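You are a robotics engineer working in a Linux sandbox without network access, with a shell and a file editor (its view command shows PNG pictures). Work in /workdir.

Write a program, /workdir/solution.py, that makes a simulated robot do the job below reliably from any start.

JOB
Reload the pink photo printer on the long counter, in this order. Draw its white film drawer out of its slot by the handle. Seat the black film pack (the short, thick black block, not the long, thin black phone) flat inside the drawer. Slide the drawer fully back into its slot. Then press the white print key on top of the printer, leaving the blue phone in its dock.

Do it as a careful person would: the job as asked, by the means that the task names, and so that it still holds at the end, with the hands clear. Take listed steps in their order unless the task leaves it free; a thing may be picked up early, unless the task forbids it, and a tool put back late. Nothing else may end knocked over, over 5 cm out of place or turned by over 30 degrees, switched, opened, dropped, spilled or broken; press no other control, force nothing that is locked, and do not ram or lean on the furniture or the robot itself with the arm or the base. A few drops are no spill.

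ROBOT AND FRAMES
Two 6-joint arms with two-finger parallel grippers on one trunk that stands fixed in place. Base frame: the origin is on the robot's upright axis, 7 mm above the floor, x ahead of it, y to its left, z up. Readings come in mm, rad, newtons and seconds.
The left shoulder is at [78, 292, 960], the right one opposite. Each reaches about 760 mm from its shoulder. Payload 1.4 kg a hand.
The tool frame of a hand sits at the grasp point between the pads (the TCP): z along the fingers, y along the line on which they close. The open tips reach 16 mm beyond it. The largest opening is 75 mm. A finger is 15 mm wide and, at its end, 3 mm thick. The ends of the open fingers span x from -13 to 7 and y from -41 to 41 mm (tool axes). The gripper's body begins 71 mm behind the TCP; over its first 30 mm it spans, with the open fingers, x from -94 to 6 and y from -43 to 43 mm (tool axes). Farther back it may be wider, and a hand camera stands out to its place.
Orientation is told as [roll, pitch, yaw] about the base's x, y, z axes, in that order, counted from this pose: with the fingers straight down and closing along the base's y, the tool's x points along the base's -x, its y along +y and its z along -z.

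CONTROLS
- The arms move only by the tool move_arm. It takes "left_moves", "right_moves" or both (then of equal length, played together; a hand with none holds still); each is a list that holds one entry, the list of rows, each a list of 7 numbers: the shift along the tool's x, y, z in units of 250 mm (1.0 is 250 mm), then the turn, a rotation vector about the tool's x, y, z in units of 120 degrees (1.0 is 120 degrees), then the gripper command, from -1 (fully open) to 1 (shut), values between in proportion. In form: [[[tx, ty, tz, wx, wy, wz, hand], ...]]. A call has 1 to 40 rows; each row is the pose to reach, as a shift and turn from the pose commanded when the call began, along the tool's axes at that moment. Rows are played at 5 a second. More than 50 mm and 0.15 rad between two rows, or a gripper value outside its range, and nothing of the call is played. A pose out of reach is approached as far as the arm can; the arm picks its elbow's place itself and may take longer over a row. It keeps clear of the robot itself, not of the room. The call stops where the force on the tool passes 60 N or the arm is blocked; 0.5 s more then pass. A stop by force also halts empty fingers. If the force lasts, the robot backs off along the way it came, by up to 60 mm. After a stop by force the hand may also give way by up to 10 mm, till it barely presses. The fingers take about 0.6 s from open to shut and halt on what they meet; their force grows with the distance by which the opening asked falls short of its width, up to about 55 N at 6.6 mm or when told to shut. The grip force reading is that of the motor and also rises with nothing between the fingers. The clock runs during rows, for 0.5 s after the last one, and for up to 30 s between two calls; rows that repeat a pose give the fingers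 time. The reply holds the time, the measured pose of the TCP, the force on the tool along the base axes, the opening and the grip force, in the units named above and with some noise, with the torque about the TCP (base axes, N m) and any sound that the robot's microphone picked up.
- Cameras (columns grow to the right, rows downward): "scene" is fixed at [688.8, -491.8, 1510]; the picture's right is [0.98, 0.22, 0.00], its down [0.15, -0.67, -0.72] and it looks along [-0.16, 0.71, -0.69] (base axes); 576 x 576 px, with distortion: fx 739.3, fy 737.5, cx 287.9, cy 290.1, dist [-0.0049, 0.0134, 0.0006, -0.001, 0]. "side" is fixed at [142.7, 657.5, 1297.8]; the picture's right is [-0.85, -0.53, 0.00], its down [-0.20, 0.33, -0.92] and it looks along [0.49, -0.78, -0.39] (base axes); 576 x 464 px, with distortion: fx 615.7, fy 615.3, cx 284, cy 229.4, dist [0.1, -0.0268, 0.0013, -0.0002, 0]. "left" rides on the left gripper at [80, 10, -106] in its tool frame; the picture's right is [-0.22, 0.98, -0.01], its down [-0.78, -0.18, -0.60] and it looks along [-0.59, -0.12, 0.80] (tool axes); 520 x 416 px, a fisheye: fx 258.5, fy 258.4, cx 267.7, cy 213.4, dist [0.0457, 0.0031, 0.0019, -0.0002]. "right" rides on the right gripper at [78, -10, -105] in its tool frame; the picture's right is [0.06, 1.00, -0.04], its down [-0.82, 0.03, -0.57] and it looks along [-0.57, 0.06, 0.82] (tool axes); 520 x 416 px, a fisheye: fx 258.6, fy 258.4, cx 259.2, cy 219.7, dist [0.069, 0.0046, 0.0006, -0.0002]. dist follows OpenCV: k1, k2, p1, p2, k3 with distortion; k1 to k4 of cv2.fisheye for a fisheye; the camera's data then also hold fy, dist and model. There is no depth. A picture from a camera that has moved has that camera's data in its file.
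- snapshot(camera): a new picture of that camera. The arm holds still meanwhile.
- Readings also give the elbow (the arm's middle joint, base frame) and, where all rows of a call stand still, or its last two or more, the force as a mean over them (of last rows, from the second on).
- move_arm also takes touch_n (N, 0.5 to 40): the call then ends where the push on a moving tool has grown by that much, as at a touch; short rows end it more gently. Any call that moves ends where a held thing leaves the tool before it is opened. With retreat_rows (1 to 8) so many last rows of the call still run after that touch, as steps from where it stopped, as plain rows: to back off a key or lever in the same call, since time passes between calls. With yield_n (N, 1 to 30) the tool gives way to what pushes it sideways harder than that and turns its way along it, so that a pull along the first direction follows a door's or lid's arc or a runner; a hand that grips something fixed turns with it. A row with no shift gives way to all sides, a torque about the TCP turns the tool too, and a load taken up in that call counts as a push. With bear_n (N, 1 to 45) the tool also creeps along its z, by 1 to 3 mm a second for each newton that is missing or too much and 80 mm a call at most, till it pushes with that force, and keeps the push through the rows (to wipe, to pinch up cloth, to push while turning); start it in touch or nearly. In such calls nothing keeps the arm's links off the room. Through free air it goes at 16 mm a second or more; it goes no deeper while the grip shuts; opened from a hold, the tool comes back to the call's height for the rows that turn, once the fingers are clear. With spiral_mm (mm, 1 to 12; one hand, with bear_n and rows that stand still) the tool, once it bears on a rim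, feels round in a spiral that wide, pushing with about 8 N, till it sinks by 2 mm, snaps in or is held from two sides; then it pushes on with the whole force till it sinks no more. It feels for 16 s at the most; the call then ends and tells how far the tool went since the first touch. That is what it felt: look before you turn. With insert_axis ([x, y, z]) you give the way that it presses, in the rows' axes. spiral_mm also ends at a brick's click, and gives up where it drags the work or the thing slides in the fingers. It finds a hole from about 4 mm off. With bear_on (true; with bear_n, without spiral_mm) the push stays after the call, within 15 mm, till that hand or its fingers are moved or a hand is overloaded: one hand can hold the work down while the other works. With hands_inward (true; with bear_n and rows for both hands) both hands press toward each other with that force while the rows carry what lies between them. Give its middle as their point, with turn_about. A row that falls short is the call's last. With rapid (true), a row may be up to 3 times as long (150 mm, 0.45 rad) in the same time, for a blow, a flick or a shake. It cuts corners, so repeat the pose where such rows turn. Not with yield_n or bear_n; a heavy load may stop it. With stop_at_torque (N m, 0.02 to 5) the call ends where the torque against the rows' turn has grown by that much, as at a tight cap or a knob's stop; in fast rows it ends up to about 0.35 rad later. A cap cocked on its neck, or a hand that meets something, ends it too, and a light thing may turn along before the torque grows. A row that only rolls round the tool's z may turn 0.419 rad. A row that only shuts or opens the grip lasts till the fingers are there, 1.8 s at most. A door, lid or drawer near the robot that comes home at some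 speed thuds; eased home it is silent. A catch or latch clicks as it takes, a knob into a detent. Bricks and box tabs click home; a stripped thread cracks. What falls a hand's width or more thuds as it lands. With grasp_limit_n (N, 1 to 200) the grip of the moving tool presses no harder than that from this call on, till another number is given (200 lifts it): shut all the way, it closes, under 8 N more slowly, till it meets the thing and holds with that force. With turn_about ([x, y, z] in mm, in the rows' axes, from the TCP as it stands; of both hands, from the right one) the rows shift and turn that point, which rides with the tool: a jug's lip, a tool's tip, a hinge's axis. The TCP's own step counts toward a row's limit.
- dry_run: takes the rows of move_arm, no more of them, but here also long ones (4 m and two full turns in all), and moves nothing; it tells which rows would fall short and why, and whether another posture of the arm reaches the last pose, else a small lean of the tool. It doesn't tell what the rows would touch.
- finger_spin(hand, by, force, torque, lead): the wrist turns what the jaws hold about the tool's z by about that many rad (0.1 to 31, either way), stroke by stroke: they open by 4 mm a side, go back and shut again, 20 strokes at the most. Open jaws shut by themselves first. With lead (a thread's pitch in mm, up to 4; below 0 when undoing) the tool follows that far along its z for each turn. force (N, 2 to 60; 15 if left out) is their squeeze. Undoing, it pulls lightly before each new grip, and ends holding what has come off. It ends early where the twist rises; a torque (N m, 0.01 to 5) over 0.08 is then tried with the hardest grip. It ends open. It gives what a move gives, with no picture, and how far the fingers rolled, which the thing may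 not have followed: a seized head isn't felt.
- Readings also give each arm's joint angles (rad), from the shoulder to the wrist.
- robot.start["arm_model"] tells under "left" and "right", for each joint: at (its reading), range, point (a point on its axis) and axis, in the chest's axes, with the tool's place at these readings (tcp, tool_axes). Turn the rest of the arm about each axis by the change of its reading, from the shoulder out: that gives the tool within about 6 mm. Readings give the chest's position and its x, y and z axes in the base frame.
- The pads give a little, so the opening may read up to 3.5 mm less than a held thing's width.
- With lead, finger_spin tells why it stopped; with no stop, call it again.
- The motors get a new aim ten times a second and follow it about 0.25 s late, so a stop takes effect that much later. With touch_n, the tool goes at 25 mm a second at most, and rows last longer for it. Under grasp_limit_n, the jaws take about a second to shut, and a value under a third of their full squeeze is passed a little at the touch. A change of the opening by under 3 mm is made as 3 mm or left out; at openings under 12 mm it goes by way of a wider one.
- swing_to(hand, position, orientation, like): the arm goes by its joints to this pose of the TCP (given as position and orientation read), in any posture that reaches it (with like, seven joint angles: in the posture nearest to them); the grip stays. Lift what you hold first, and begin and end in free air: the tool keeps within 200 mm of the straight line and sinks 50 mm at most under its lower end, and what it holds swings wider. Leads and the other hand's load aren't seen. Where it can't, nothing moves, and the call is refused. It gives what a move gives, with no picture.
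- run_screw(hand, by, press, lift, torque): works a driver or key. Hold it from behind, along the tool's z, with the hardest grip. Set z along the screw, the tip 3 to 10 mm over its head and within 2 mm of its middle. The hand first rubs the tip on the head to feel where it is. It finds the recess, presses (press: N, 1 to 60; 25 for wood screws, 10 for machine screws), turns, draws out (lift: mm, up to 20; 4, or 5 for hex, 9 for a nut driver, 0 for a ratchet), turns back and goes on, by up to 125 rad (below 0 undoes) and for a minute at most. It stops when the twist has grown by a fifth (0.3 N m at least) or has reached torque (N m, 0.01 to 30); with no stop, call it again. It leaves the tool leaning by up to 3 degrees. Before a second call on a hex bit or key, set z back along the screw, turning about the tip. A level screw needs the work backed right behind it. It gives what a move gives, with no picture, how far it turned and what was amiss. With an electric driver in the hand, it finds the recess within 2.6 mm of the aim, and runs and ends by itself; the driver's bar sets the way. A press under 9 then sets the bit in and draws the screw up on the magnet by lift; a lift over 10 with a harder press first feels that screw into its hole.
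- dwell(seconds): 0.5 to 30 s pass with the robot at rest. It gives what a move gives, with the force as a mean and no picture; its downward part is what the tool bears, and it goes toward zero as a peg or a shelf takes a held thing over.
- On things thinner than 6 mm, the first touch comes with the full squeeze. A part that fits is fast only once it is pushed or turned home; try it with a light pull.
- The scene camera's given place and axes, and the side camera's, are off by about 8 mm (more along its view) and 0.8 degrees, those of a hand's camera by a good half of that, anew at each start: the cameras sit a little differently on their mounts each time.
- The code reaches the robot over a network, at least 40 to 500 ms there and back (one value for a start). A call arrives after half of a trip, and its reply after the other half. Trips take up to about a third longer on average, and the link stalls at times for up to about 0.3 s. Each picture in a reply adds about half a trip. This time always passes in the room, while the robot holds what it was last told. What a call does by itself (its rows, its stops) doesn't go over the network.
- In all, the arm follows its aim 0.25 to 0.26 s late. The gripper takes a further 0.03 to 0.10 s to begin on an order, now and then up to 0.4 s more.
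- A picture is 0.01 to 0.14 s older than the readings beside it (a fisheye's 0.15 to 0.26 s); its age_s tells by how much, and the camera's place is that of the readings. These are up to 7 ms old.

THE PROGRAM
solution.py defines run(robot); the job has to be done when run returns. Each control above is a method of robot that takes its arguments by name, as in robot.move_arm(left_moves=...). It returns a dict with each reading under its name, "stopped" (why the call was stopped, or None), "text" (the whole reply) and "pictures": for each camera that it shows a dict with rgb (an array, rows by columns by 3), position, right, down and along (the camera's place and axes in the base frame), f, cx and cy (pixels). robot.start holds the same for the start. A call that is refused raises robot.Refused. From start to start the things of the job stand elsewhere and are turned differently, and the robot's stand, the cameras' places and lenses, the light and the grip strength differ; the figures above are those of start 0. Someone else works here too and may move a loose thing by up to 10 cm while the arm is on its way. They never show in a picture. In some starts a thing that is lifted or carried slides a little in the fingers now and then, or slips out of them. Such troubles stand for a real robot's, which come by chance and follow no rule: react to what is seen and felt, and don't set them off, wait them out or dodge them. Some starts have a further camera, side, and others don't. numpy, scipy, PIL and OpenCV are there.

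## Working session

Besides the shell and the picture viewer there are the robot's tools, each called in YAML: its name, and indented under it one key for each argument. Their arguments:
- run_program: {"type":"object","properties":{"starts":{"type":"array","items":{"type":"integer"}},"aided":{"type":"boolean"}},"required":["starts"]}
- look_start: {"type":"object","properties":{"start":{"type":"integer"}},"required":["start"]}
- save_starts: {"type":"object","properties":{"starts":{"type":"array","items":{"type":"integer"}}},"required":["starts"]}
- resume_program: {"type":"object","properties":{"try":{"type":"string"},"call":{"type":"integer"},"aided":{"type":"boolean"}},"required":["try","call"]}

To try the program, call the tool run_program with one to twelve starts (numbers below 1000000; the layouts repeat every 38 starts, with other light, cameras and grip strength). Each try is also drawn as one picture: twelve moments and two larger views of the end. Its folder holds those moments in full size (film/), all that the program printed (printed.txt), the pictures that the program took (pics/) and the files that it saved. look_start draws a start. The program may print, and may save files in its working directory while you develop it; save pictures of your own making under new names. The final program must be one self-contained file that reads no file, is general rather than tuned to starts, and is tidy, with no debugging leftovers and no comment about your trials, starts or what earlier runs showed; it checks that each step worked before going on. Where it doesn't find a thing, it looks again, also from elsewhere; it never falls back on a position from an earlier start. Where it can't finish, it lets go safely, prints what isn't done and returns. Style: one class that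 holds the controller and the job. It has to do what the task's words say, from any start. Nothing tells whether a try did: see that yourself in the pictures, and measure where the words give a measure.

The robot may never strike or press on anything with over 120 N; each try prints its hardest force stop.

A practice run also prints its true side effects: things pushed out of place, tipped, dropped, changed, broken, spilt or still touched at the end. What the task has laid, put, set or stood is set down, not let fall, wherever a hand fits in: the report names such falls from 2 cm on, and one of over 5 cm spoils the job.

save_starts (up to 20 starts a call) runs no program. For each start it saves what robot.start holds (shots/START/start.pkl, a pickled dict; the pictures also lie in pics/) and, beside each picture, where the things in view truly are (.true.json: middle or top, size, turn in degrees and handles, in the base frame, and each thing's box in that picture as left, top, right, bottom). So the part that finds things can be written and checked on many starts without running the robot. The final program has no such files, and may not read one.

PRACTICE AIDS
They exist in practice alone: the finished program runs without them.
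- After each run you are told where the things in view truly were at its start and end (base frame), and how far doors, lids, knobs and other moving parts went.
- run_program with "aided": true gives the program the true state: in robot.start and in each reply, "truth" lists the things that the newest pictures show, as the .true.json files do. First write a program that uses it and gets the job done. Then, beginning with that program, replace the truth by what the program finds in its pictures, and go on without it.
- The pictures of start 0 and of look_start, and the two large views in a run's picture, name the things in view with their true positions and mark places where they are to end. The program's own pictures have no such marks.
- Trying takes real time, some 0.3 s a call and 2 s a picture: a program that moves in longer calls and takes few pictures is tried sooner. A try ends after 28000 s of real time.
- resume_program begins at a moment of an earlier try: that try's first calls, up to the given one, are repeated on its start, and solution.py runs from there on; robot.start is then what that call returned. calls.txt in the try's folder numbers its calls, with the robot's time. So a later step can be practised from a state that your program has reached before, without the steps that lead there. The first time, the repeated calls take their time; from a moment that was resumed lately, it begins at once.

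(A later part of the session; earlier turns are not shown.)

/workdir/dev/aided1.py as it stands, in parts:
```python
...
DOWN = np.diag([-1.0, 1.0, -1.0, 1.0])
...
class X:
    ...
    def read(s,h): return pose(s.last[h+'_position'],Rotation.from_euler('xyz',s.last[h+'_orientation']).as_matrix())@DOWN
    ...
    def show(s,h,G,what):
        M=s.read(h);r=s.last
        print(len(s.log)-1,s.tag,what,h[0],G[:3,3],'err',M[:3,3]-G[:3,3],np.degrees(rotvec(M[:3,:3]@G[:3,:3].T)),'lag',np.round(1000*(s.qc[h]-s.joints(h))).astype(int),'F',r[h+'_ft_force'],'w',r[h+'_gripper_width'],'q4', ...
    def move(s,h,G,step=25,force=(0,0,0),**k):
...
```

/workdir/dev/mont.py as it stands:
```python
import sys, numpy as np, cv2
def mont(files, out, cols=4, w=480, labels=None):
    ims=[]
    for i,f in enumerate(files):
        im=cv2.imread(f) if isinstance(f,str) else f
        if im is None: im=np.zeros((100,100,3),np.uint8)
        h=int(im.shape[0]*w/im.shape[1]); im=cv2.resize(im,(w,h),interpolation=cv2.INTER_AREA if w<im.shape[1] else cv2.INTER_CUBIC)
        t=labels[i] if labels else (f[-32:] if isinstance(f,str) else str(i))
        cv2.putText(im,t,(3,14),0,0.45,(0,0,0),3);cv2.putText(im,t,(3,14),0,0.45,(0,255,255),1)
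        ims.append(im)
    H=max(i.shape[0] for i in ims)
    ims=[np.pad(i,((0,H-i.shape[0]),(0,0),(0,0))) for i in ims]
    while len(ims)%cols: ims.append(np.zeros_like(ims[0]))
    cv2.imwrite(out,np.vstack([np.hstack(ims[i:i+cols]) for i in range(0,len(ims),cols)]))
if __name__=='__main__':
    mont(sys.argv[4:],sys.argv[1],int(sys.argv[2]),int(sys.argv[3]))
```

save_starts:
  starts: [38,39,40,41,42,43,44,45,46,47,48,49,50,51,52,53,54,55,56,57]

```text
shots/38: start.pkl, pics/000_scene.true.json, pics/000_right.true.json, pics/000_left.true.json, pics/000_side.true.json
shots/39: start.pkl, pics/000_scene.true.json, pics/000_right.true.json, pics/000_left.true.json, pics/000_side.true.json
shots/40: start.pkl, pics/000_scene.true.json, pics/000_right.true.json, pics/000_left.true.json, pics/000_side.true.json
shots/41: start.pkl, pics/000_scene.true.json, pics/000_right.true.json, pics/000_left.true.json, pics/000_side.true.json
shots/42: start.pkl, pics/000_scene.true.json, pics/000_right.true.json, pics/000_left.true.json, pics/000_side.true.json
shots/43: start.pkl, pics/000_scene.true.json, pics/000_right.true.json, pics/000_left.true.json, pics/000_side.true.json
shots/44: start.pkl, pics/000_scene.true.json, pics/000_right.true.json, pics/000_left.true.json, pics/000_side.true.json
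shots/45: start.pkl, pics/000_scene.true.json, pics/000_right.true.json, pics/000_left.true.json, pics/000_side.true.json
shots/46: start.pkl, pics/000_scene.true.json, pics/000_right.true.json, pics/000_left.true.json, pics/000_side.true.json
shots/47: start.pkl, pics/000_scene.true.json, pics/000_right.true.json, pics/000_left.true.json, pics/000_side.true.json
shots/48: start.pkl, pics/000_scene.true.json, pics/000_right.true.json, pics/000_left.true.json, pics/000_side.true.json
shots/49: start.pkl, pics/000_scene.true.json, pics/000_right.true.json, pics/000_left.true.json, pics/000_side.true.json
shots/50: start.pkl, pics/000_scene.true.json, pics/000_right.true.json, pics/000_left.true.json, pics/000_side.true.json
shots/51: start.pkl, pics/000_scene.true.json, pics/000_right.true.json, pics/000_left.true.json, pics/000_side.true.json
shots/52: start.pkl, pics/000_scene.true.json, pics/000_right.true.json, pics/000_left.true.json, pics/000_side.true.json
shots/53: start.pkl, pics/000_scene.true.json, pics/000_right.true.json, pics/000_left.true.json, pics/000_side.true.json
shots/54: start.pkl, pics/000_scene.true.json, pics/000_right.true.json, pics/000_left.true.json, pics/000_side.true.json
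shots/55: start.pkl, pics/000_scene.true.json, pics/000_right.true.json, pics/000_left.true.json, pics/000_side.true.json
shots/56: start.pkl, pics/000_scene.true.json, pics/000_right.true.json, pics/000_left.true.json, pics/000_side.true.json
shots/57: start.pkl, pics/000_scene.true.json, pics/000_right.true.json, pics/000_left.true.json, pics/000_side.true.json
```

```bash
cd /workdir; python3 - <<'E'
import sys; sys.path.insert(0,'dev')
from lib0 import *
import glob,json
def crop(f,x0,y0,w,h): return cv2.imread(f)[y0:y0+h,x0:x0+w]
def g(im): return (255*(im/255.)**.6).astype(np.uint8)
ims=[g(crop('shots/10/pics/000_side.png',190,60,336,280)),g(crop('shots/14/pics/000_side.png',60,30,276,230)),g(crop('shots/17/pics/000_side.png',276,20,300,250)),g(crop('runs/005_start14/pics/042_side.png',220,160,288,240)),g(crop('shots/9/pics/000_left.png',110,170,336,240)),g(crop('shots/3/pics/000_right.png',80,170,336,240))]
mont(ims,'view/a.png',3,560)
for i in (0,1,2,3,4,5,38,39,40,41,42,43):
    d=pickle.load(open(f'shots/{i}/start.pkl','rb'));o=[]
    for h in('left','right'):
        R=Ro.from_euler('xyz',d[h+'_orientation']).as_matrix()@DOWN;p=d['pictures'][h]
        o+=[np.round(R.T@(p['position']-d[h+'_position'])),R.T@p['along']]
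    T=json.load(open(f'shots/{i}/pics/000_scene.true.json'))['things']
    print(i,*o,T[0]['centre'],T[1]['centre'],T[1].get('size'),d['pictures']['scene']['position'],list(d['pictures'])[3:])
E
```

```text
0 [  81.   11. -106.] [-0.59 -0.12  0.8 ] [  79.  -10. -105.] [-0.57  0.06  0.82] [778.0, 96.0, 810.0] [590.0, 70.0, 802.0] [64.0, 92.0, 18.0] [ 688.8 -491.8 1510. ] ['side']
1 [  89.    6. -107.] [-0.65 -0.07  0.75] [  81.   -5. -106.] [-0.66  0.08  0.75] [747.0, 101.0, 822.0] [614.0, 3.0, 814.0] [64.0, 92.0, 18.0] [ 260.8 -686.5 1886.7] ['side']
2 [  88.    8. -105.] [-0.6  -0.09  0.79] [  84.   -7. -106.] [-0.61  0.09  0.78] [783.0, 101.0, 815.0] [683.0, -98.0, 807.0] [64.0, 92.0, 18.0] [ 317.1  611.4 1417. ] ['side']
3 [  82.   14. -103.] [-0.61 -0.12  0.78] [  82.  -12. -104.] [-0.57  0.12  0.81] [754.0, 75.0, 817.0] [550.0, -33.0, 809.0] [64.0, 92.0, 18.0] [ 582.4 -464.7 1477.2] ['side']
4 [  84.    8. -105.] [-0.58 -0.    0.82] [  80.   -2. -104.] [-0.58  0.05  0.81] [794.0, 38.0, 822.0] [562.0, -168.0, 814.0] [64.0, 92.0, 18.0] [ 431.3 -610.3 1432.9] ['side']
5 [  84.    4. -106.] [-0.65 -0.09  0.75] [  88.   -2. -108.] [-0.65  0.07  0.76] [755.0, -15.0, 813.0] [620.0, -24.0, 805.0] [64.0, 92.0, 18.0] [ -32.2 -627.9 1695.4] ['side']
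38 [  83.    5. -103.] [-0.59 -0.07  0.81] [  82.   -2. -105.] [-0.56  0.06  0.83] [778.0, 96.0, 810.0] [590.0, 70.0, 802.0] [64.0, 92.0, 18.0] [ 268.  -532.7 1418.2] ['side']
39 [  86.    9. -104.] [-0.61 -0.13  0.78] [  85.   -3. -106.] [-0.55  0.12  0.83] [747.0, 101.0, 822.0] [614.0, 3.0, 814.0] [64.0, 92.0, 18.0] [ 332.5 -565.1 1537.5] ['side']
40 [  86.    6. -103.] [-0.59 -0.07  0.8 ] [  83.   -5. -108.] [-0.6   0.09  0.8 ] [783.0, 101.0, 815.0] [683.0, -98.0, 807.0] [64.0, 92.0, 18.0] [ 588.5 -574.1 1524.7] ['side']
41 [  84.   13. -105.] [-0.6  0.   0.8] [  82.  -11. -105.] [-0.6   0.02  0.8 ] [754.0, 75.0, 817.0] [550.0, -33.0, 809.0] [64.0, 92.0, 18.0] [ 593.2  476.3 1587.9] ['side']
42 [  89.   14. -107.] [-0.65 -0.06  0.76] [  80.   -3. -103.] [-0.66  0.09  0.74] [794.0, 38.0, 822.0] [562.0, -169.0, 814.0] [64.0, 92.0, 18.0] [ 558.1 -733.6 1386.1] ['side']
43 [  79.    6. -104.] [-0.63 -0.01  0.78] [  88.   -7. -106.] [-0.59  0.06  0.81] [755.0, -15.0, 813.0] [620.0, -24.0, 805.0] [64.0, 92.0, 18.0] [ 126.   758.2 1657.6] ['side']
```

View /workdir/view/a.png

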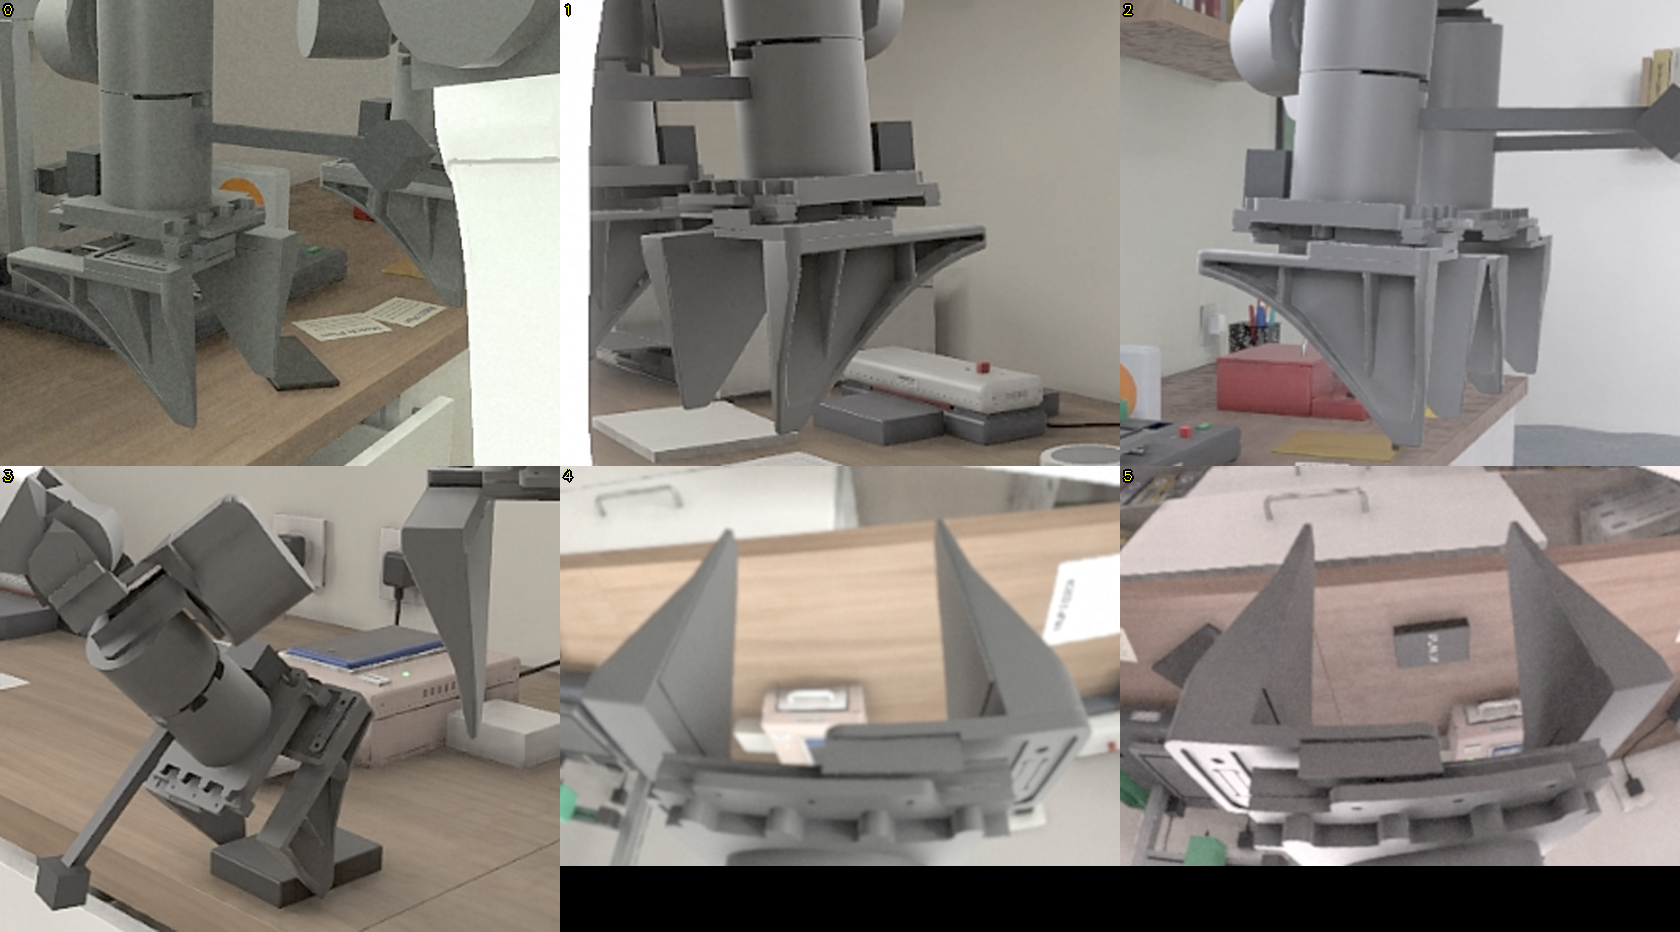

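```bash
cd /workdir; mkdir -p src; cat > src/00_head.py <<'E'
"""Reload the photo printer: open its drawer, seat the film pack, shut the drawer, press PRINT.

The program keeps a tree of frames (counter, printer, drawer, pack, hands, cameras) with one
joint covariance. Each picture corrects it by a fit of solid models to the picture's edges, so
the hands are steered by where they are seen to be. Lengths are in mm, forces in N.
"""
import itertools

import cv2
import numpy as np
from scipy.spatial.transform import Rotation

HANDS = ("left", "right")
inv = np.linalg.inv
norm = np.linalg.norm


def rot(vector):
    return Rotation.from_rotvec(vector).as_matrix()


def rotvec(matrix):
    return Rotation.from_matrix(matrix).as_rotvec()


def unit(v):
    return v / (norm(v, axis=-1, keepdims=True) + 1e-12)


def pose(position=(0, 0, 0), axes=np.eye(3)):
    T = np.eye(4)
    T[:3, :3], T[:3, 3] = axes, position
    return T


def shift(x=0, y=0, z=0):
    return pose((x, y, z))


def turn(x=0, y=0, z=0):
    """A turn by a rotation vector in degrees."""
    return pose(axes=rot(np.radians([x, y, z])))


def lean(heading, tilt, roll=0):
    """A hand whose fingers point `tilt` degrees off straight down, toward `heading`."""
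    return turn(z=heading) @ turn(y=180 - tilt) @ turn(z=roll)


def apply(T, points):
    """Points moved by a pose, or by each of a stack of poses."""
    return np.atleast_2d(points) @ np.swapaxes(T[..., :3, :3], -1, -2) + T[..., None, :3, 3]


def blend(A, B, parts):
    """The poses at the given parts of the straight way from A to B."""
    T = np.tile(np.eye(4), (len(parts), 1, 1))
    T[:, :3, 3] = A[:3, 3] + np.outer(parts, B[:3, 3] - A[:3, 3])
    T[:, :3, :3] = A[:3, :3] @ rot(np.outer(parts, rotvec(A[:3, :3].T @ B[:3, :3])))
    return T


def gap(A, B):
    """Distance (mm) and angle (degrees) between two poses."""
    D = inv(A) @ B
    return norm(D[:3, 3]), np.degrees(norm(rotvec(D[:3, :3])))


def box(xs, ys, zs):
    return np.array(list(itertools.product(xs, ys, zs)), float)


def project(picture, points):
    """Pixels of points that are given in the camera's axes."""
    x, y, z = np.moveaxis(points, -1, 0)
    k = picture["dist"]
    if picture["model"] == "fisheye":
        r = np.hypot(x, y) + 1e-9
        angle = np.arctan2(r, z)
        scale = angle * np.polyval([*k[3::-1], 1], angle * angle) / r
        u, v = x * scale, y * scale
    else:
        z = np.maximum(z, np.hypot(x, y) + 1e-9)
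        x, y = x / z, y / z
        r = x * x + y * y
        scale = 1 + r * (k[0] + r * (k[1] + r * k[4]))
        u = x * scale + 2 * k[2] * x * y + k[3] * (r + 2 * x * x)
        v = y * scale + 2 * k[3] * x * y + k[2] * (r + 2 * y * y)
    return np.stack([picture["f"] * u + picture["cx"], picture["fy"] * v + picture["cy"]], -1)


def sample(image, pixels):
    """Bilinear values at a 2-D array of pixels."""
    return cv2.remap(image, pixels.astype(np.float32), None, cv2.INTER_LINEAR)


E
cat > src/10_model.py <<'E'
# Rough colours; only the contrast between neighbours is used.
COLOURS = {"wood": (160, 122, 92), "room": (165, 155, 145), "pink": (215, 180, 165),
           "white": (232, 228, 220), "grey": (185, 178, 170), "blue": (50, 72, 150),
           "screen": (68, 67, 64), "black": (42, 40, 38), "finger": (72, 70, 67)}
# Rows turn relative RGB steps into brightness and two weighted hues.
OPPONENT = np.array([[0.33, 0.34, 0.33], [1.0, 0.0, -1.0], [0.7, -1.4, 0.7]], np.float32)

# The printer's frame lies on the counter under the middle of the slot, x pointing inward.
# The drawer's frame is the same when shut; the pack's lies in its middle, x along its length.
SOLIDS = [
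    ("printer", "pink", box((0, 200), (-70, 70), (41, 62))),
    ("printer", "pink", box((0, 200), (51, 70), (0, 41))),
    ("printer", "pink", box((0, 200), (-70, -51), (0, 41))),
    ("printer", "pink", box((0, 200), (-51, 51), (0, 9))),
    ("printer", "black", box((2, 199), (-51, 51), (35, 41))),
    ("printer", "white", box((33, 189), (-17, 63), (62, 65))),
    ("printer", "blue", box((37, 185), (-13, 59), (62, 71))),
    ("printer", "screen", box((41, 181), (-10, 56), (71, 71.2))),
    ("printer", "white", box((24, 38), (-58, -34), (62, 66))),
    ("printer", "grey", box((70, 150), (-145, -70), (0, 28))),
    ("drawer", "white", box((0, 4), (-48, 48), (10, 35))),
    ("drawer", "white", box((4, 115), (45, 48), (10, 35))),
    ("drawer", "white", box((4, 115), (-48, -45), (10, 35))),
    ("drawer", "white", box((112, 115), (-45, 45), (10, 35))),
    ("drawer", "white", box((4, 112), (-45, 45), (10, 13))),
    ("drawer", "white", box((-23.5, -16.5), (-30, 30), (20.5, 27.5))),
    ("drawer", "white", box((-19, 0), (26.5, 33.5), (20.5, 27.5))),
    ("drawer", "white", box((-19, 0), (-33.5, -26.5), (20.5, 27.5))),
    ("pack", "black", box((-46, 46), (-32, 32), (-9, 9))),
]
# Cross-sections of a finger in tool axes: z, its span in x, its span in y from the pad's face.
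FINGER = [(16, (-1, 7), (0, 2.5)), (0, (-12, 7), (0, 6)), (-25, (-32, 7), (1, 14)),
          (-50, (-58, 7), (3, 24)), (-62, (-85, 7), (3, 24))]
EDGES = np.array([(i, i | bit) for bit in (1, 2, 4) for i in range(8) if not i & bit])
FACES = np.array([[i for i in range(8) if i & bit == side] for bit in (1, 2, 4)
                  for side in (0, bit)])

E
cat > src/40_see.py <<'E'
    # ---------------------------------------------------------------- what is where

    def world(self, name):
        """A frame's pose in the base frame; a hand's own frame corrects its reading."""
        if name is None:
            return np.eye(4)
        above = self.reading(name) if name in HANDS else self.world(self.parent[name])
        return above @ self.local[name]

    def chain(self, name):
        return [] if name is None else [name] + self.chain(self.parent[name])

    def span(self, name):
        first = 6 * list(self.local).index(name)
        return slice(first, first + 6)

    def doubt(self, name, mm, degrees=0):
        """Widen the uncertainty of a frame, along and about its own axes."""
        sigma = np.r_[np.broadcast_to(mm, 3), np.radians(np.broadcast_to(degrees, 3))]
        self.cov[self.span(name), self.span(name)] += np.diag(sigma ** 2)

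    def put(self, name, parent, T, mm, degrees):
        """Hang a frame on a parent anew, at the pose T in the base frame."""
        self.parent[name], self.local[name] = parent, inv(self.world(parent)) @ T
        self.cov = np.pad(self.cov, (0, 6 * len(self.local) - len(self.cov)))
        self.cov[self.span(name)] = self.cov[:, self.span(name)] = 0
        self.doubt(name, mm, degrees)

    def belief(self):
        return dict(self.parent), dict(self.local), self.cov.copy()

    def believe(self, belief, change=None):
        self.parent, self.local, self.cov = dict(belief[0]), dict(belief[1]), belief[2].copy()
        if change is not None:
            change = change.reshape(-1, 6)
            for name, move, axes in zip(list(self.local), change[:, :3], rot(change[:, 3:])):
                self.local[name] = self.local[name] @ pose(move, axes)

    def start_frames(self):
        self.parent, self.local, self.cov = {}, {}, np.zeros((0, 0))
        self.put("counter", None, shift(z=COUNTER_GUESS), (0, 0, 15), 0)
        for name, parent in (("printer", "counter"), ("drawer", "printer"), ("pack", "counter")):
            self.put(name, parent, shift(z=-1000), 0, 0)
        for hand in HANDS:
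            self.put(hand, None, np.eye(4), 4, 3)
        for camera, picture in self.robot.start["pictures"].items():
            axes = np.array([picture[key] for key in ("right", "down", "along")]).T
            place = pose(picture["position"], rot(rotvec(axes)))
            if camera in HANDS:
                self.put(camera + " camera", camera, place, (2.5, 2.5, 4), 0.35)
            else:
                self.put(camera + " camera", None, place, (5, 5, 9), 0.6)

    def solids(self, camera):
        """The modelled solids: frame, colour and corners in that frame."""
        solids = list(SOLIDS)
        for hand, side in itertools.product([camera] if camera in HANDS else HANDS, (-1, 1)):
            half = self.last[hand + "_gripper_width"] / 2
            for pair in zip(FINGER[1:], FINGER):
                corners = [(xs[i], side * (half + ys[j]), z)
                           for i in (0, 1) for j in (0, 1) for z, xs, ys in pair]
                solids.append((hand, "finger", np.array(corners, float)))
        return solids

    def outline(self, camera, picture, frames):
        """Points along those edges of the frames' solids that should show in the picture."""
        solids = self.solids(camera)
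        to_camera = inv(self.world(camera + " camera"))
        places = {name: to_camera @ self.world(name) for name in {s[0] for s in solids}}
        owner = np.array([s[0] for s in solids] + ["counter", "room"])
        colour = np.array([s[1] for s in solids] + ["wood", "room"])
        own = np.array([s[2] for s in solids])
        corners = np.array([apply(places[s[0]], s[2]) for s in solids])
        quads = corners[:, FACES]
        normal = unit(np.cross(quads[:, :, 3] - quads[:, :, 0], quads[:, :, 2] - quads[:, :, 1]))
        normal *= np.sign(np.sum(normal * (quads.mean(2) - corners.mean(1)[:, None]), -1))[..., None]
        offset = np.sum(normal * quads.mean(2), -1)
        counter = to_camera @ self.world("counter")
        printer = to_camera @ self.world("printer")

        def cast(rays):
            """The solid that each ray meets first, and at which multiple of its length."""
            slope = normal.astype(np.float32) @ rays.T.astype(np.float32) + 1e-9
            t = offset.astype(np.float32)[..., None] / slope
            enter = np.where(slope < 0, t, -1e9).max(1)
            enter[(enter > np.where(slope > 0, t, 1e9).min(1)) | (enter < 0)] = 1e9
            ground = counter[:3, 2] @ counter[:3, 3] / np.minimum(rays @ counter[:3, 2], -1e-3)
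            depth = (rays * ground[:, None] - printer[:3, 3]) @ printer[:3, 0]
            behind = len(solids) + (abs(depth) > COUNTER_REACH)
            return np.where(enter.min(0) < 1e9, enter.argmin(0), behind), enter.min(0)

        chosen = np.flatnonzero(np.isin(owner, frames))
        ends = unit(corners[chosen][:, EDGES])
        counts = (norm(ends[:, :, 0] - ends[:, :, 1], axis=-1) * picture["f"] / 4).astype(int).ravel()
        line = np.repeat(np.arange(counts.size), counts)
        part = ((np.arange(line.size) - (np.cumsum(counts) - counts)[line] + 0.5) / counts[line])[:, None]
        solid, (a, b) = chosen[line // 12], EDGES[line % 12].T
        along = corners[solid, b] - corners[solid, a]
        points = corners[solid, a] + part * along
        aside = unit(np.cross(along, points)) * norm(points, axis=1)[:, None] * 1.2 / picture["f"]
        pixels = project(picture, points)
        plus, minus = cast(points + aside)[0], cast(points - aside)[0]
        tone = np.log(np.array([COLOURS[name] for name in colour]) + 15.0) @ OPPONENT.T
        mine = np.isin(owner, frames) | (np.arange(len(owner)) >= len(solids))
        keep = (self.in_view(picture, points) & (colour[plus] != colour[minus])
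                & ((1 - cast(points)[1]) * norm(points, axis=1) < 0.6)
                & ((plus == solid) | (minus == solid))
                & (norm(tone[plus] - tone[minus], axis=1) > np.where(mine[plus] & mine[minus], 0.2, 0.5)))
        edges = {"frame": owner[solid], "point": own[solid, a] + part * (own[solid, b] - own[solid, a]),
                 "normal": unit(project(picture, points + aside) - pixels),
                 "contrast": tone[plus] - tone[minus], "line": line}
        edges.update(solid=solid, a=a, b=b, part=part, plus=colour[plus], minus=colour[minus])  #DEV
        return {key: value[keep] for key, value in edges.items()}

    @staticmethod
    def in_view(picture, points):
        pixels = project(picture, points)
        size = np.array(picture["rgb"].shape[1::-1])
        return np.all((pixels > 4) & (pixels < size - 5), -1) & (unit(points)[..., 2] > 0.55)

    def motion(self, camera, picture, edges):
        """The edge points' pixels, and how these move with each frame's shift and turn."""
        view = self.world(camera + " camera")
        seen = np.zeros((len(edges["point"]), 3))
        moves = np.zeros((len(seen), len(self.cov), 3))
        for frame in set(edges["frame"]):
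            rows = edges["frame"] == frame
            points = apply(self.world(frame), edges["point"][rows])
            seen[rows] = apply(inv(view), points)
            for sign, chain in ((1, self.chain(frame)), (-1, self.chain(camera + " camera"))):
                for name in chain:
                    T = self.world(name)
                    swing = np.cross(T[:3, :3].T, points[:, None] - T[:3, 3])
                    both = np.concatenate([T[:3, :3].T + 0 * swing, swing], 1)
                    moves[rows, self.span(name)] += sign * both @ view[:3, :3]
        pixels = project(picture, seen)
        slope = (project(picture, seen[:, None] + 0.01 * np.eye(3)) - pixels[:, None]) / 0.01
        return pixels, np.swapaxes(moves @ slope, 1, 2)

    @staticmethod
    def agreement(picture, blur, edges, pixels):
        """How much of each edge's expected contrast shows at pixels[:, edge]; 1 is all of it."""
        if ("steps", blur) not in picture:
            rgb = picture["rgb"].astype(np.float32)
            level = cv2.GaussianBlur(rgb, (0, 0), 7) + 15
            smooth = cv2.GaussianBlur(rgb, (0, 0), blur) * np.float32(2.5 * np.hypot(blur, 1.1))
            picture["steps", blur] = [np.gradient(smooth, axis=axis) / level @ OPPONENT.T for axis in (1, 0)]
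        step = sum(sample(image, pixels) * edges["normal"][:, [i]].astype(np.float32)
                   for i, image in enumerate(picture["steps", blur]))
        size = norm(edges["contrast"], axis=1)
        along = np.sum(step * unit(edges["contrast"]).astype(np.float32), -1)
        across = np.sqrt(np.maximum(np.sum(step * step, -1) - along * along, 0))
        return np.maximum(along - 0.4 * across, 0) / np.maximum(size, 0.35)

    def support(self, picture, blur, edges, pixels):
        return np.minimum(self.agreement(picture, blur, edges, pixels) / 0.5, 1).mean(-1)

    def guesses(self, picture, edges, pixels, moves):
        """A few distinct likely corrections, in units of the uncertainty, by a random search."""
        some = np.linspace(0, len(pixels) - 1, min(len(pixels), 140)).astype(int)
        edges = {key: value[some] for key, value in edges.items()}
        pixels, moves = pixels[some], moves[some].reshape(2 * len(some), -1)
        _, reach, ways = np.linalg.svd(moves / np.sqrt(len(some)), full_matrices=False)
        ways, reach = ways[reach > 0.4], reach[reach > 0.4]
        if not len(reach):
            return [np.zeros(moves.shape[1])]
        count = int(np.clip(60 * np.prod(np.maximum(reach / 2.5, 1)), 300, 6000))
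        tries = self.random.normal(size=(count, len(reach))) * self.random.uniform(0.5, 1.8, (count, 1))
        for blur, scatter in ((3, 3.0), (3, 2.0), (1.6, 1.2), (1.6, 0.8), (1.6, None)):
            moved = pixels + (tries @ (ways @ moves.T)).reshape(len(tries), -1, 2)
            score = self.support(picture, blur, edges, moved) - 0.004 * np.sum(tries ** 2, 1)
            tries = tries[np.argsort(-score)]
            if scatter:
                noise = self.random.normal(size=(12, 40, len(reach))) * np.minimum(scatter / reach, 0.6)
                tries = np.r_[tries[:40], (tries[:40] + noise).reshape(-1, len(reach))]
        best = [tries[0]]
        for other in tries[:120]:
            if len(best) < 3 and all(norm((other - one) * reach) > 4 for one in best):
                best.append(other)
        return [one @ ways for one in best]

    def refine(self, camera, picture, frames, prior, root, z):
        """Gauss-Newton fit of the outline to the nearest edges; returns its merit, support, belief."""
        information, support = np.eye(len(z)), 0
        for slack in (2.5, 1.5, 1.0):
            self.believe(prior, root @ z)
            edges = self.outline(camera, picture, frames)
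            if len(edges["line"]) < 12:
                return -1, 0, prior
            pixels, moves = self.motion(camera, picture, edges)
            A = np.einsum("ni,nik->nk", edges["normal"], moves) @ root
            s = np.arange(-7, 7.01, 0.5)[:, None]
            r = self.agreement(picture, 0.8, edges, pixels + s[..., None] * edges["normal"])
            bend = np.minimum(r[:-2] + r[2:] - 2 * r[1:-1], -1e-6)
            peak = (r[1:-1] > r[:-2]) & (r[1:-1] >= r[2:])
            where = s[1:-1] + 0.25 * np.clip((r[:-2] - r[2:]) / bend, -1, 1) + A @ z
            strength = peak * np.minimum(r[1:-1] / 0.5, 1) ** 2
            # Points of one edge share their errors, so a long edge counts for little more than a short one.
            trust = 1 / (0.8 ** 2 + 0.45 ** 2 * np.bincount(edges["line"])[edges["line"]])
            for _ in range(6):
                weight = strength * np.exp(-0.5 * ((where - A @ z) / slack) ** 2)
                support = np.sqrt(weight.max(0)).mean()
                weight *= trust / (weight.sum(0) + 0.15)
                information = np.eye(len(z)) + A.T @ (weight.sum(0)[:, None] * A)
                z = np.linalg.solve(information, A.T @ (weight * where).sum(0))
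        self.believe(prior, root @ z)
        self.cov = root @ np.linalg.solve(information, root.T)
        self.dev.append(dict(edges=edges, A=A, z=z, w=weight.sum(0), res=(weight * where).sum(0) / (weight.sum(0) + 1e-9) - A @ z, merit=support - 0.004 * z @ z, support=support, trust=trust))  #DEV
        return support - 0.004 * z @ z, support, self.belief()

    def fit(self, camera, picture, frames, least=0.5):
        """Correct the belief by the frames' outline; returns the fit's merit, 0 if it is poor."""
        self.dev = []  #DEV
        prior = self.belief()
        edges = self.outline(camera, picture, frames)
        if len(edges["line"]) < 12:
            return 0
        variance, ways = np.linalg.eigh(self.cov)
        root = ways[:, variance > 1e-10] * np.sqrt(variance[variance > 1e-10])
        pixels, moves = self.motion(camera, picture, edges)
        fits = [self.refine(camera, picture, frames, prior, root, z)
                for z in self.guesses(picture, edges, pixels, moves @ root)]
        merit, support, belief = max(fits, key=lambda fit: fit[0])
        self.believe(belief if merit >= least else prior)
        self.dev.sort(key=lambda d: -d["merit"])  #DEV
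        return merit if merit >= least else 0

E
cat > dev/vis.py <<'E'
import sys,os; sys.path.insert(0,'/workdir/dev')
os.environ['OPENBLAS_NUM_THREADS']='1'
import pickle,json,glob,time
from mont import mont
src=''.join(open(f'/workdir/src/{f}').read() for f in ('00_head.py','10_model.py'))+'''
COUNTER_GUESS=800
COUNTER_REACH=360
class V:
    def __init__(self,start):
        class R: pass
        self.robot=R();self.robot.start=start;self.last=dict(start);self.random=np.random.default_rng(0);self.start_frames()
    def reading(self,h): return pose(self.last[h+'_position'],Rotation.from_euler('xyz',self.last[h+'_orientation']).as_matrix())@lean(0,0)
'''+open('/workdir/src/40_see.py').read()
exec(src)
np.set_printoptions(precision=1,suppress=True,linewidth=220)
def truth(ts,T=None):
    T={} if T is None else T
    for t in ts or []:
        if 'top' not in t: T[t['name']]=t
    return T
def tprinter(T):
    d=T['film drawer'];R=rot([0,0,np.arctan2(-d['axis'][1],-d['axis'][0])])
    return pose((np.array(d['centre'])+R@[-54.5+d['now'],0,-17]+np.array(d['handles'][0])+R@[20+d['now'],0,-24])/2,R),d['now']
def tpack(T):
    t=T['film pack'];return shift(*t['centre'])@turn(z=(t['yaw']+180)%180-90)
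def shot(i):
    st=pickle.load(open(f'/workdir/shots/{i}/start.pkl','rb'))
    return st,truth(json.load(open(f'/workdir/shots/{i}/pics/000_scene.true.json'))['things'])
def overlay(v,cam,pic,groups,S=3,crop=True):
    im=cv2.resize(pic['rgb'][...,::-1],None,fx=S,fy=S,interpolation=cv2.INTER_CUBIC);al=[]
    for fr,col in zip(groups,[(0,255,0),(0,255,255),(255,255,0)]):
        e=v.outline(cam,pic,fr)
        if not len(e['line']):continue
        px=v.motion(cam,pic,e)[0];al.append(px);ag=v.agreement(pic,.8,e,px[None])[0]
        for p,a in zip(px,ag): cv2.circle(im,tuple(np.round(((p+.5)*S-.5)*16).astype(int)),20,col if a>.25 else (0,0,255),-1,cv2.LINE_AA,4)
    if crop and al:
        a=np.vstack(al)*S;c=(a.min(0)+a.max(0))/2;h=max((a.max(0)-a.min(0))/[1.25,1])/2+25;h=np.array([h*1.25,h])
        lo=np.maximum(c-h,0).astype(int);hi=(c+h).astype(int);im=im[lo[1]:hi[1],lo[0]:hi[0]]
        H=int(im.shape[1]/1.25)
        im=np.pad(im,((0,max(0,H-im.shape[0])),(0,max(0,int(im.shape[0]*1.25)-im.shape[1])),(0,0)))
    return im
E
cat > dev/t1.py <<'E'
from vis import *
ims=[];lab=[]
for i in (0,3,9,12):
    st,T=shot(i);v=V(st);P,s=tprinter(T)
    v.put('counter',None,shift(z=P[2,3]),0,0);v.put('printer','counter',P,(.5,.5,0),(0,0,.3));v.put('pack','counter',tpack(T),(.5,.5,0),(0,0,.5))
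    for cam,fr in (('left',['left']),('right',['right']),('scene',['printer','drawer'])):
        t=time.time();m=v.fit(cam,st['pictures'][cam],fr,0.1);print(i,cam,m,time.time()-t)
        ims.append(overlay(v,cam,st['pictures'][cam],[fr]));lab.append(f'{i} {m:.2f}')
mont(ims,'/workdir/view/a.png',3,520,lab)
E
cd dev; python3 t1.py
```

```text
0 left 0.4369605374277394 0.07523989677429199
0 right 0.41823957604853224 0.0779716968536377
0 scene 0.6127696631234025 0.10061836242675781
3 left 0.44320982621292765 0.07094907760620117
3 right 0.46928080535560185 0.06042027473449707
3 scene 0.6598382678619912 0.09766268730163574
9 left 0.497043244444727 0.07068705558776855
9 right 0.5399841206876456 0.07245969772338867
9 scene 0.7104076135928384 0.1015162467956543
12 left 0.44545590611160873 0.07000160217285156
12 right 0.4332781608999544 0.07081937789916992
12 scene 0.6525382700111805 0.10060000419616699
```

View /workdir/view/a.png

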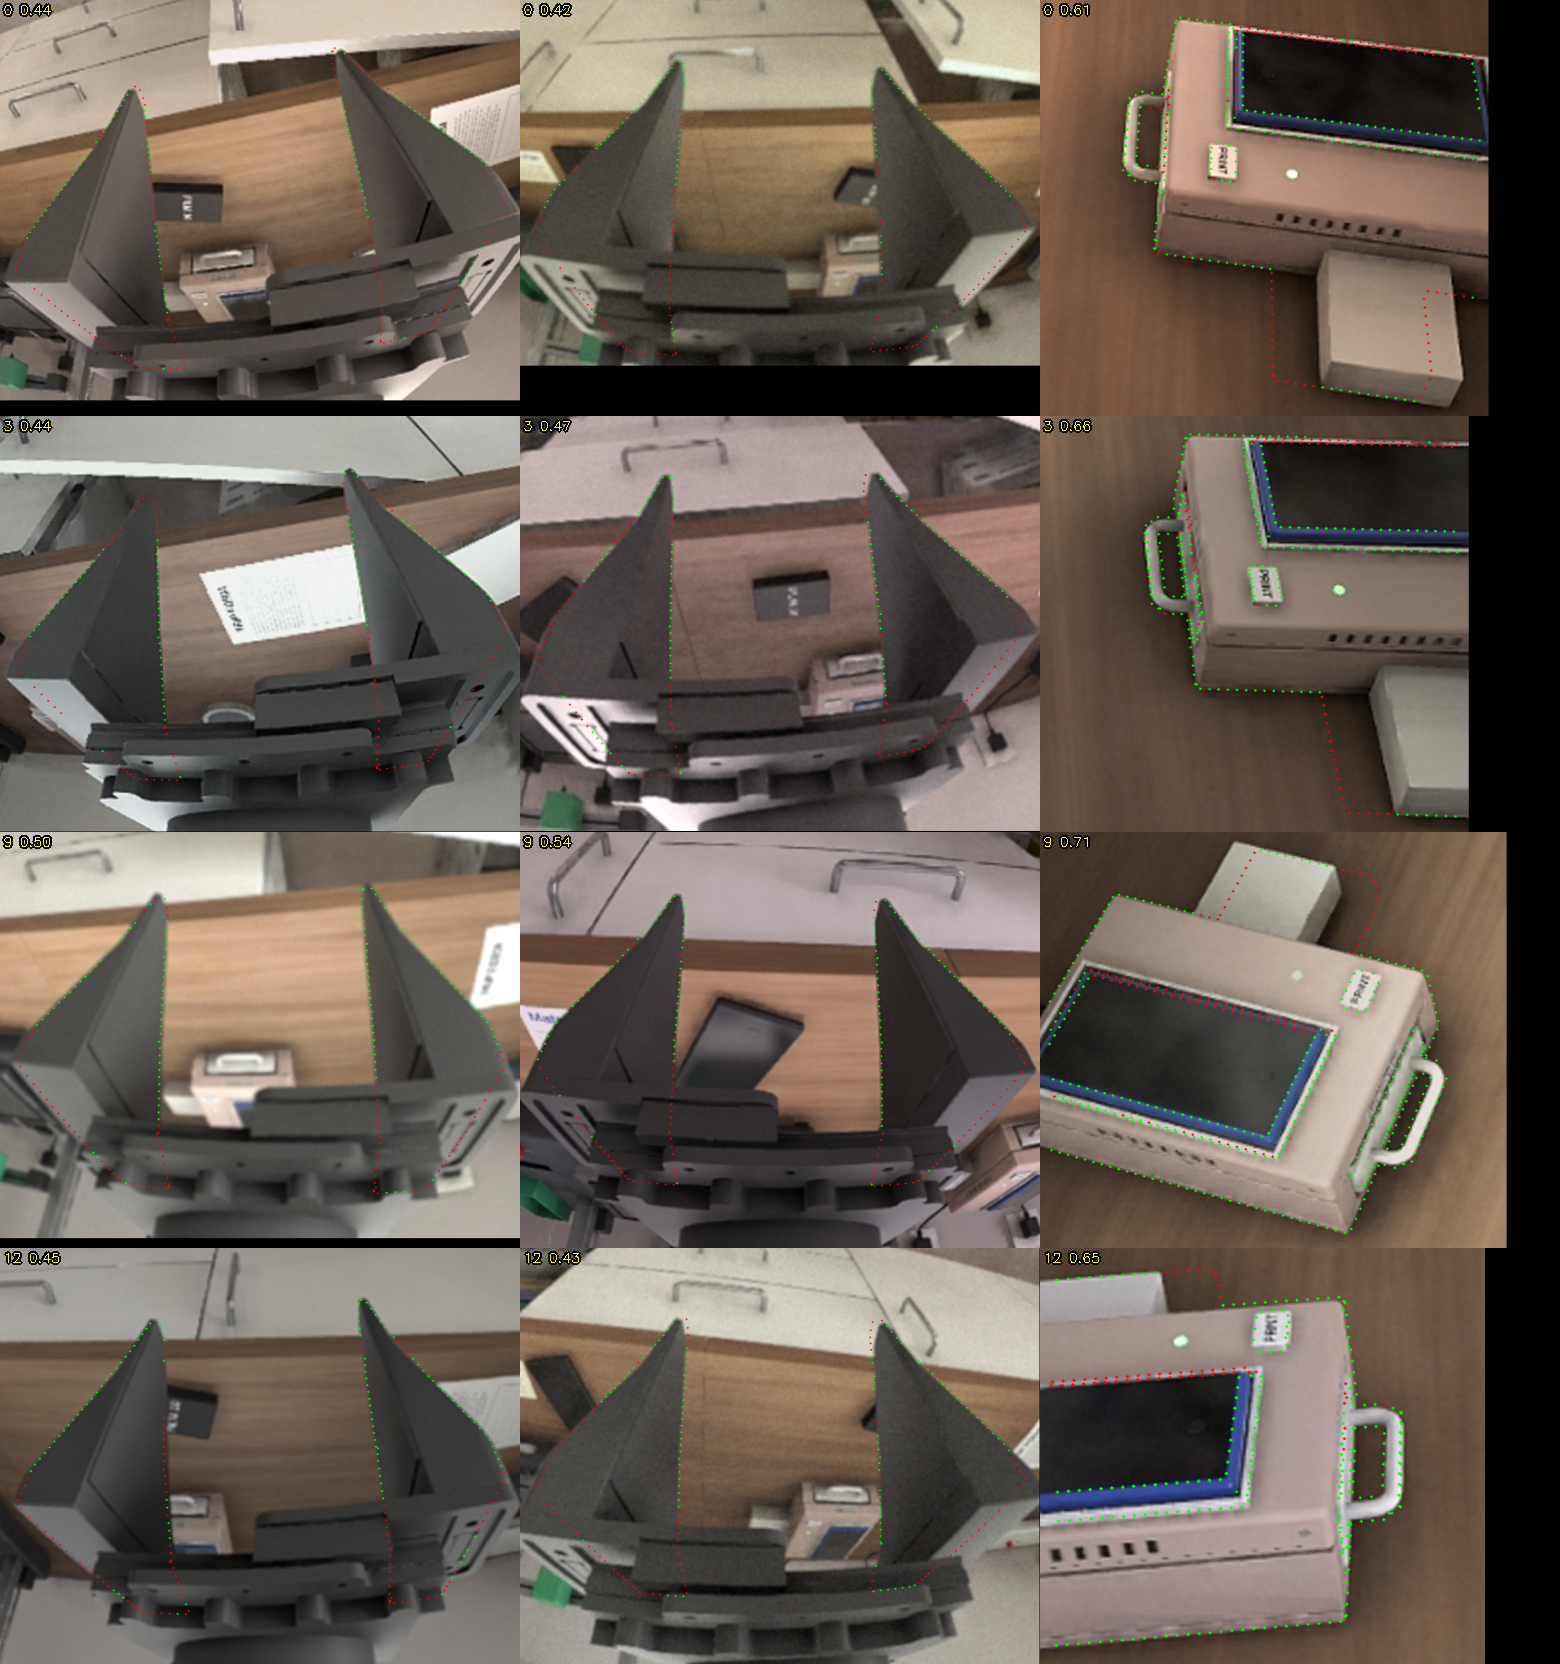

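```bash
cd /workdir; python3 - <<'E'
s=open('src/40_see.py').read()
s=s.replace('''        for hand, side in itertools.product([camera] if camera in HANDS else HANDS, (-1, 1)):
            half = self.last[hand + "_gripper_width"] / 2
            for pair in zip(FINGER[1:], FINGER):
                corners = [(xs[i], side * (half + ys[j]), z)
                           for i in (0, 1) for j in (0, 1) for z, xs, ys in pair]
                solids.append((hand, "finger", np.array(corners, float)))
''','''        for hand in HANDS:
            half = self.last[hand + "_gripper_width"] / 2
            solids += [(hand, "hull", corners) for corners in HULL]
            for side in (-1, 1):
                solids.append((hand, "hull", (FINGER_ROOT + [0, half, 0]) * [1, side, 1]))
                for pair in zip(FINGER[1:], FINGER):
                    corners = [(xs[i], side * (half + ys[j]), z)
                               for i in (0, 1) for j in (0, 1) for z, xs, ys in pair]
                    solids.append((hand, "finger", np.array(corners, float)))
''')
s=s.replace('''                & ((plus == solid) | (minus == solid))
''','''                & ((plus == solid) | (minus == solid))
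                & (colour[plus] != "hull") & (colour[minus] != "hull")
''')
open('src/40_see.py','w').write(s)
s=open('src/10_model.py').read()
s=s.replace('"finger": (72, 70, 67)}','"finger": (72, 70, 67),\n           "hull": (72, 70, 67)}')
s=s.replace('''(-50, (-58, 7), (3, 24)), (-62, (-85, 7), (3, 24))]''','''(-45, (-53, 7), (3, 22))]
# The rest of the hand only hides things: its edges are not fitted.
FINGER_ROOT = box((-94, 8), (3, 27), (-74, -45))
HULL = [box((-88, 8), (-52, 52), (-101, -64)), box((-118, -12), (-33, 33), (-240, -101))]''')
open('src/10_model.py','w').write(s)
E
cat > dev/cal.py <<'E'
from vis import *
import vis
def bundle(jobs,th,sig,build,iters=6):
    th0=dict(th);names=[k for k in th if sig.get(k,3)>0]
    for it in range(iters):
        H=np.diag([1/sig.get(k,3)**2 for k in names]);g=H@np.array([th0[k]-th[k] for k in names]);ms=[];out=[]
        for mk in jobs:
            build(th);v,cam,pic,fr=mk();m=v.fit(cam,pic,fr,.4);ms.append(m)
            for k in [k for k in pic if isinstance(k,tuple)]: del pic[k]
            if not m: continue
            out.append((v,cam,pic,fr,m))
            d=v.dev[0];e=d['edges'];view=inv(v.world(cam+' camera'));W={f:view@v.world(f) for f in fr};Wm=np.array([W[f] for f in e['frame']])
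            def pix(t):
                build(t);own=np.array([s[2] for s in v.solids(cam)]);p=own[e['solid'],e['a']]*(1-e['part'])+own[e['solid'],e['b']]*e['part']
                return np.sum(project(pic,np.einsum('nij,nj->ni',Wm[:,:3,:3],p)+Wm[:,:3,3])*e['normal'],1)
            p0=pix(th);B=np.array([(pix({**th,k:th[k]+.05})-p0)/.05 for k in names]).T
            A,w,r=d['A'],d['w'],d['res']
            AA=np.eye(A.shape[1])+A.T@(w[:,None]*A);AB=A.T@(w[:,None]*B);ga=A.T@(w*r)-d['z']
            H=H+B.T@(w[:,None]*B)-AB.T@np.linalg.solve(AA,AB);g=g+B.T@(w*r)-AB.T@np.linalg.solve(AA,ga)
        dx=np.linalg.solve(H,g)
        for k,x in zip(names,dx): th[k]+=x
        print(it,'merit mean %.3f'%np.mean(ms),np.round(np.sort(ms)[:6]*100))
    sd=np.sqrt(np.diag(inv(H)))
    print(', '.join(f'{k}={th[k]:.1f}({s:.1f})' for k,s in zip(names,sd)));build(th)
    return out
E
cat > dev/calf.py <<'E'
from cal import *
def build(t):
    vis.FINGER[:]=[(z,(t[f'xa{i}'],t[f'xb{i}']),(t[f'ya{i}'],t[f'yb{i}'])) for i,z in enumerate((t['z0'],4,-8,-25,-45))]
th=dict(z0=16.);sig=dict(z0=.3)
for i,(a,b,c,d) in enumerate([(-1,6,0,2.2),(-10,7,0,4.5),(-20,7,0,8),(-34,7,1,15),(-53,7,3,22)]):
    th.update({f'xa{i}':a,f'xb{i}':b,f'ya{i}':c,f'yb{i}':d});sig.update({f'xa{i}':3,f'xb{i}':.5,f'ya{i}':.1 if i==0 else 2})
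jobs=[]
for i in list(range(20))+list(range(38,58)):
    st,T=shot(i)
    for h in HANDS:
        def mk(st=st,h=h): return V(st),h,st['pictures'][h],[h]
        jobs.append(mk)
out=bundle(jobs,th,sig,build)
D=[];M=[]
for v,cam,pic,fr,m in out:
    v0=V(v.robot.start);d=inv(v0.local[cam+' camera'])@v.local[cam+' camera'];D.append(np.r_[d[:3,3],np.degrees(rotvec(d[:3,:3]))]);M.append(abs(v.local[cam+' camera'][:3,3]))
np.set_printoptions(precision=2)
print(np.mean(D,0),np.std(D,0),np.abs(D).max(0),np.mean(M,0),np.std(M,0))
out.sort(key=lambda o:o[4]);out=out[:4]+out[30:32]
mont([overlay(v,c,p,[f]) for v,c,p,f,m in out],'/workdir/view/a.png',3,560,['%.2f'%o[4] for o in out])
E
cd dev; time python3 calf.py
```

```text
0 merit mean 0.638 [ 0.  0. 42. 47. 48. 48.]
1 merit mean 0.721 [ 0.  0. 43. 51. 53. 54.]
2 merit mean 0.734 [ 0. 41. 44. 49. 51. 57.]
3 merit mean 0.728 [ 0.  0. 44. 49. 51. 55.]
4 merit mean 0.726 [ 0.  0. 43. 48. 51. 55.]
5 merit mean 0.725 [ 0.  0. 43. 48. 50. 56.]
z0=14.3(0.2), xa0=-3.3(0.7), xb0=4.7(0.3), ya0=0.2(0.1), yb0=2.1(0.2), xa1=-1.0(0.4), xb1=8.4(0.3), ya1=-2.9(0.1), yb1=1.6(0.2), xa2=-13.6(0.4), xb2=7.5(0.3), ya2=-2.4(0.1), yb2=3.9(0.3), xa3=-26.4(0.4), xb3=9.5(0.3), ya3=-1.9(0.1), yb3=7.1(0.3), xa4=-54.7(2.0), xb4=8.2(0.4), ya4=1.7(0.5), yb4=17.3(0.4)
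[-0.2   1.86 -0.79 -0.12 -0.01  0.01] [2.31 2.26 5.32 0.13 0.13 0.22] [ 5.43  6.11 13.02  0.43  0.31  0.6 ] [ 82.6    7.72 106.7 ] [4.84 4.73 4.6 ]
real	0m41.165s
user	0m36.689s
sys	0m4.409s
```

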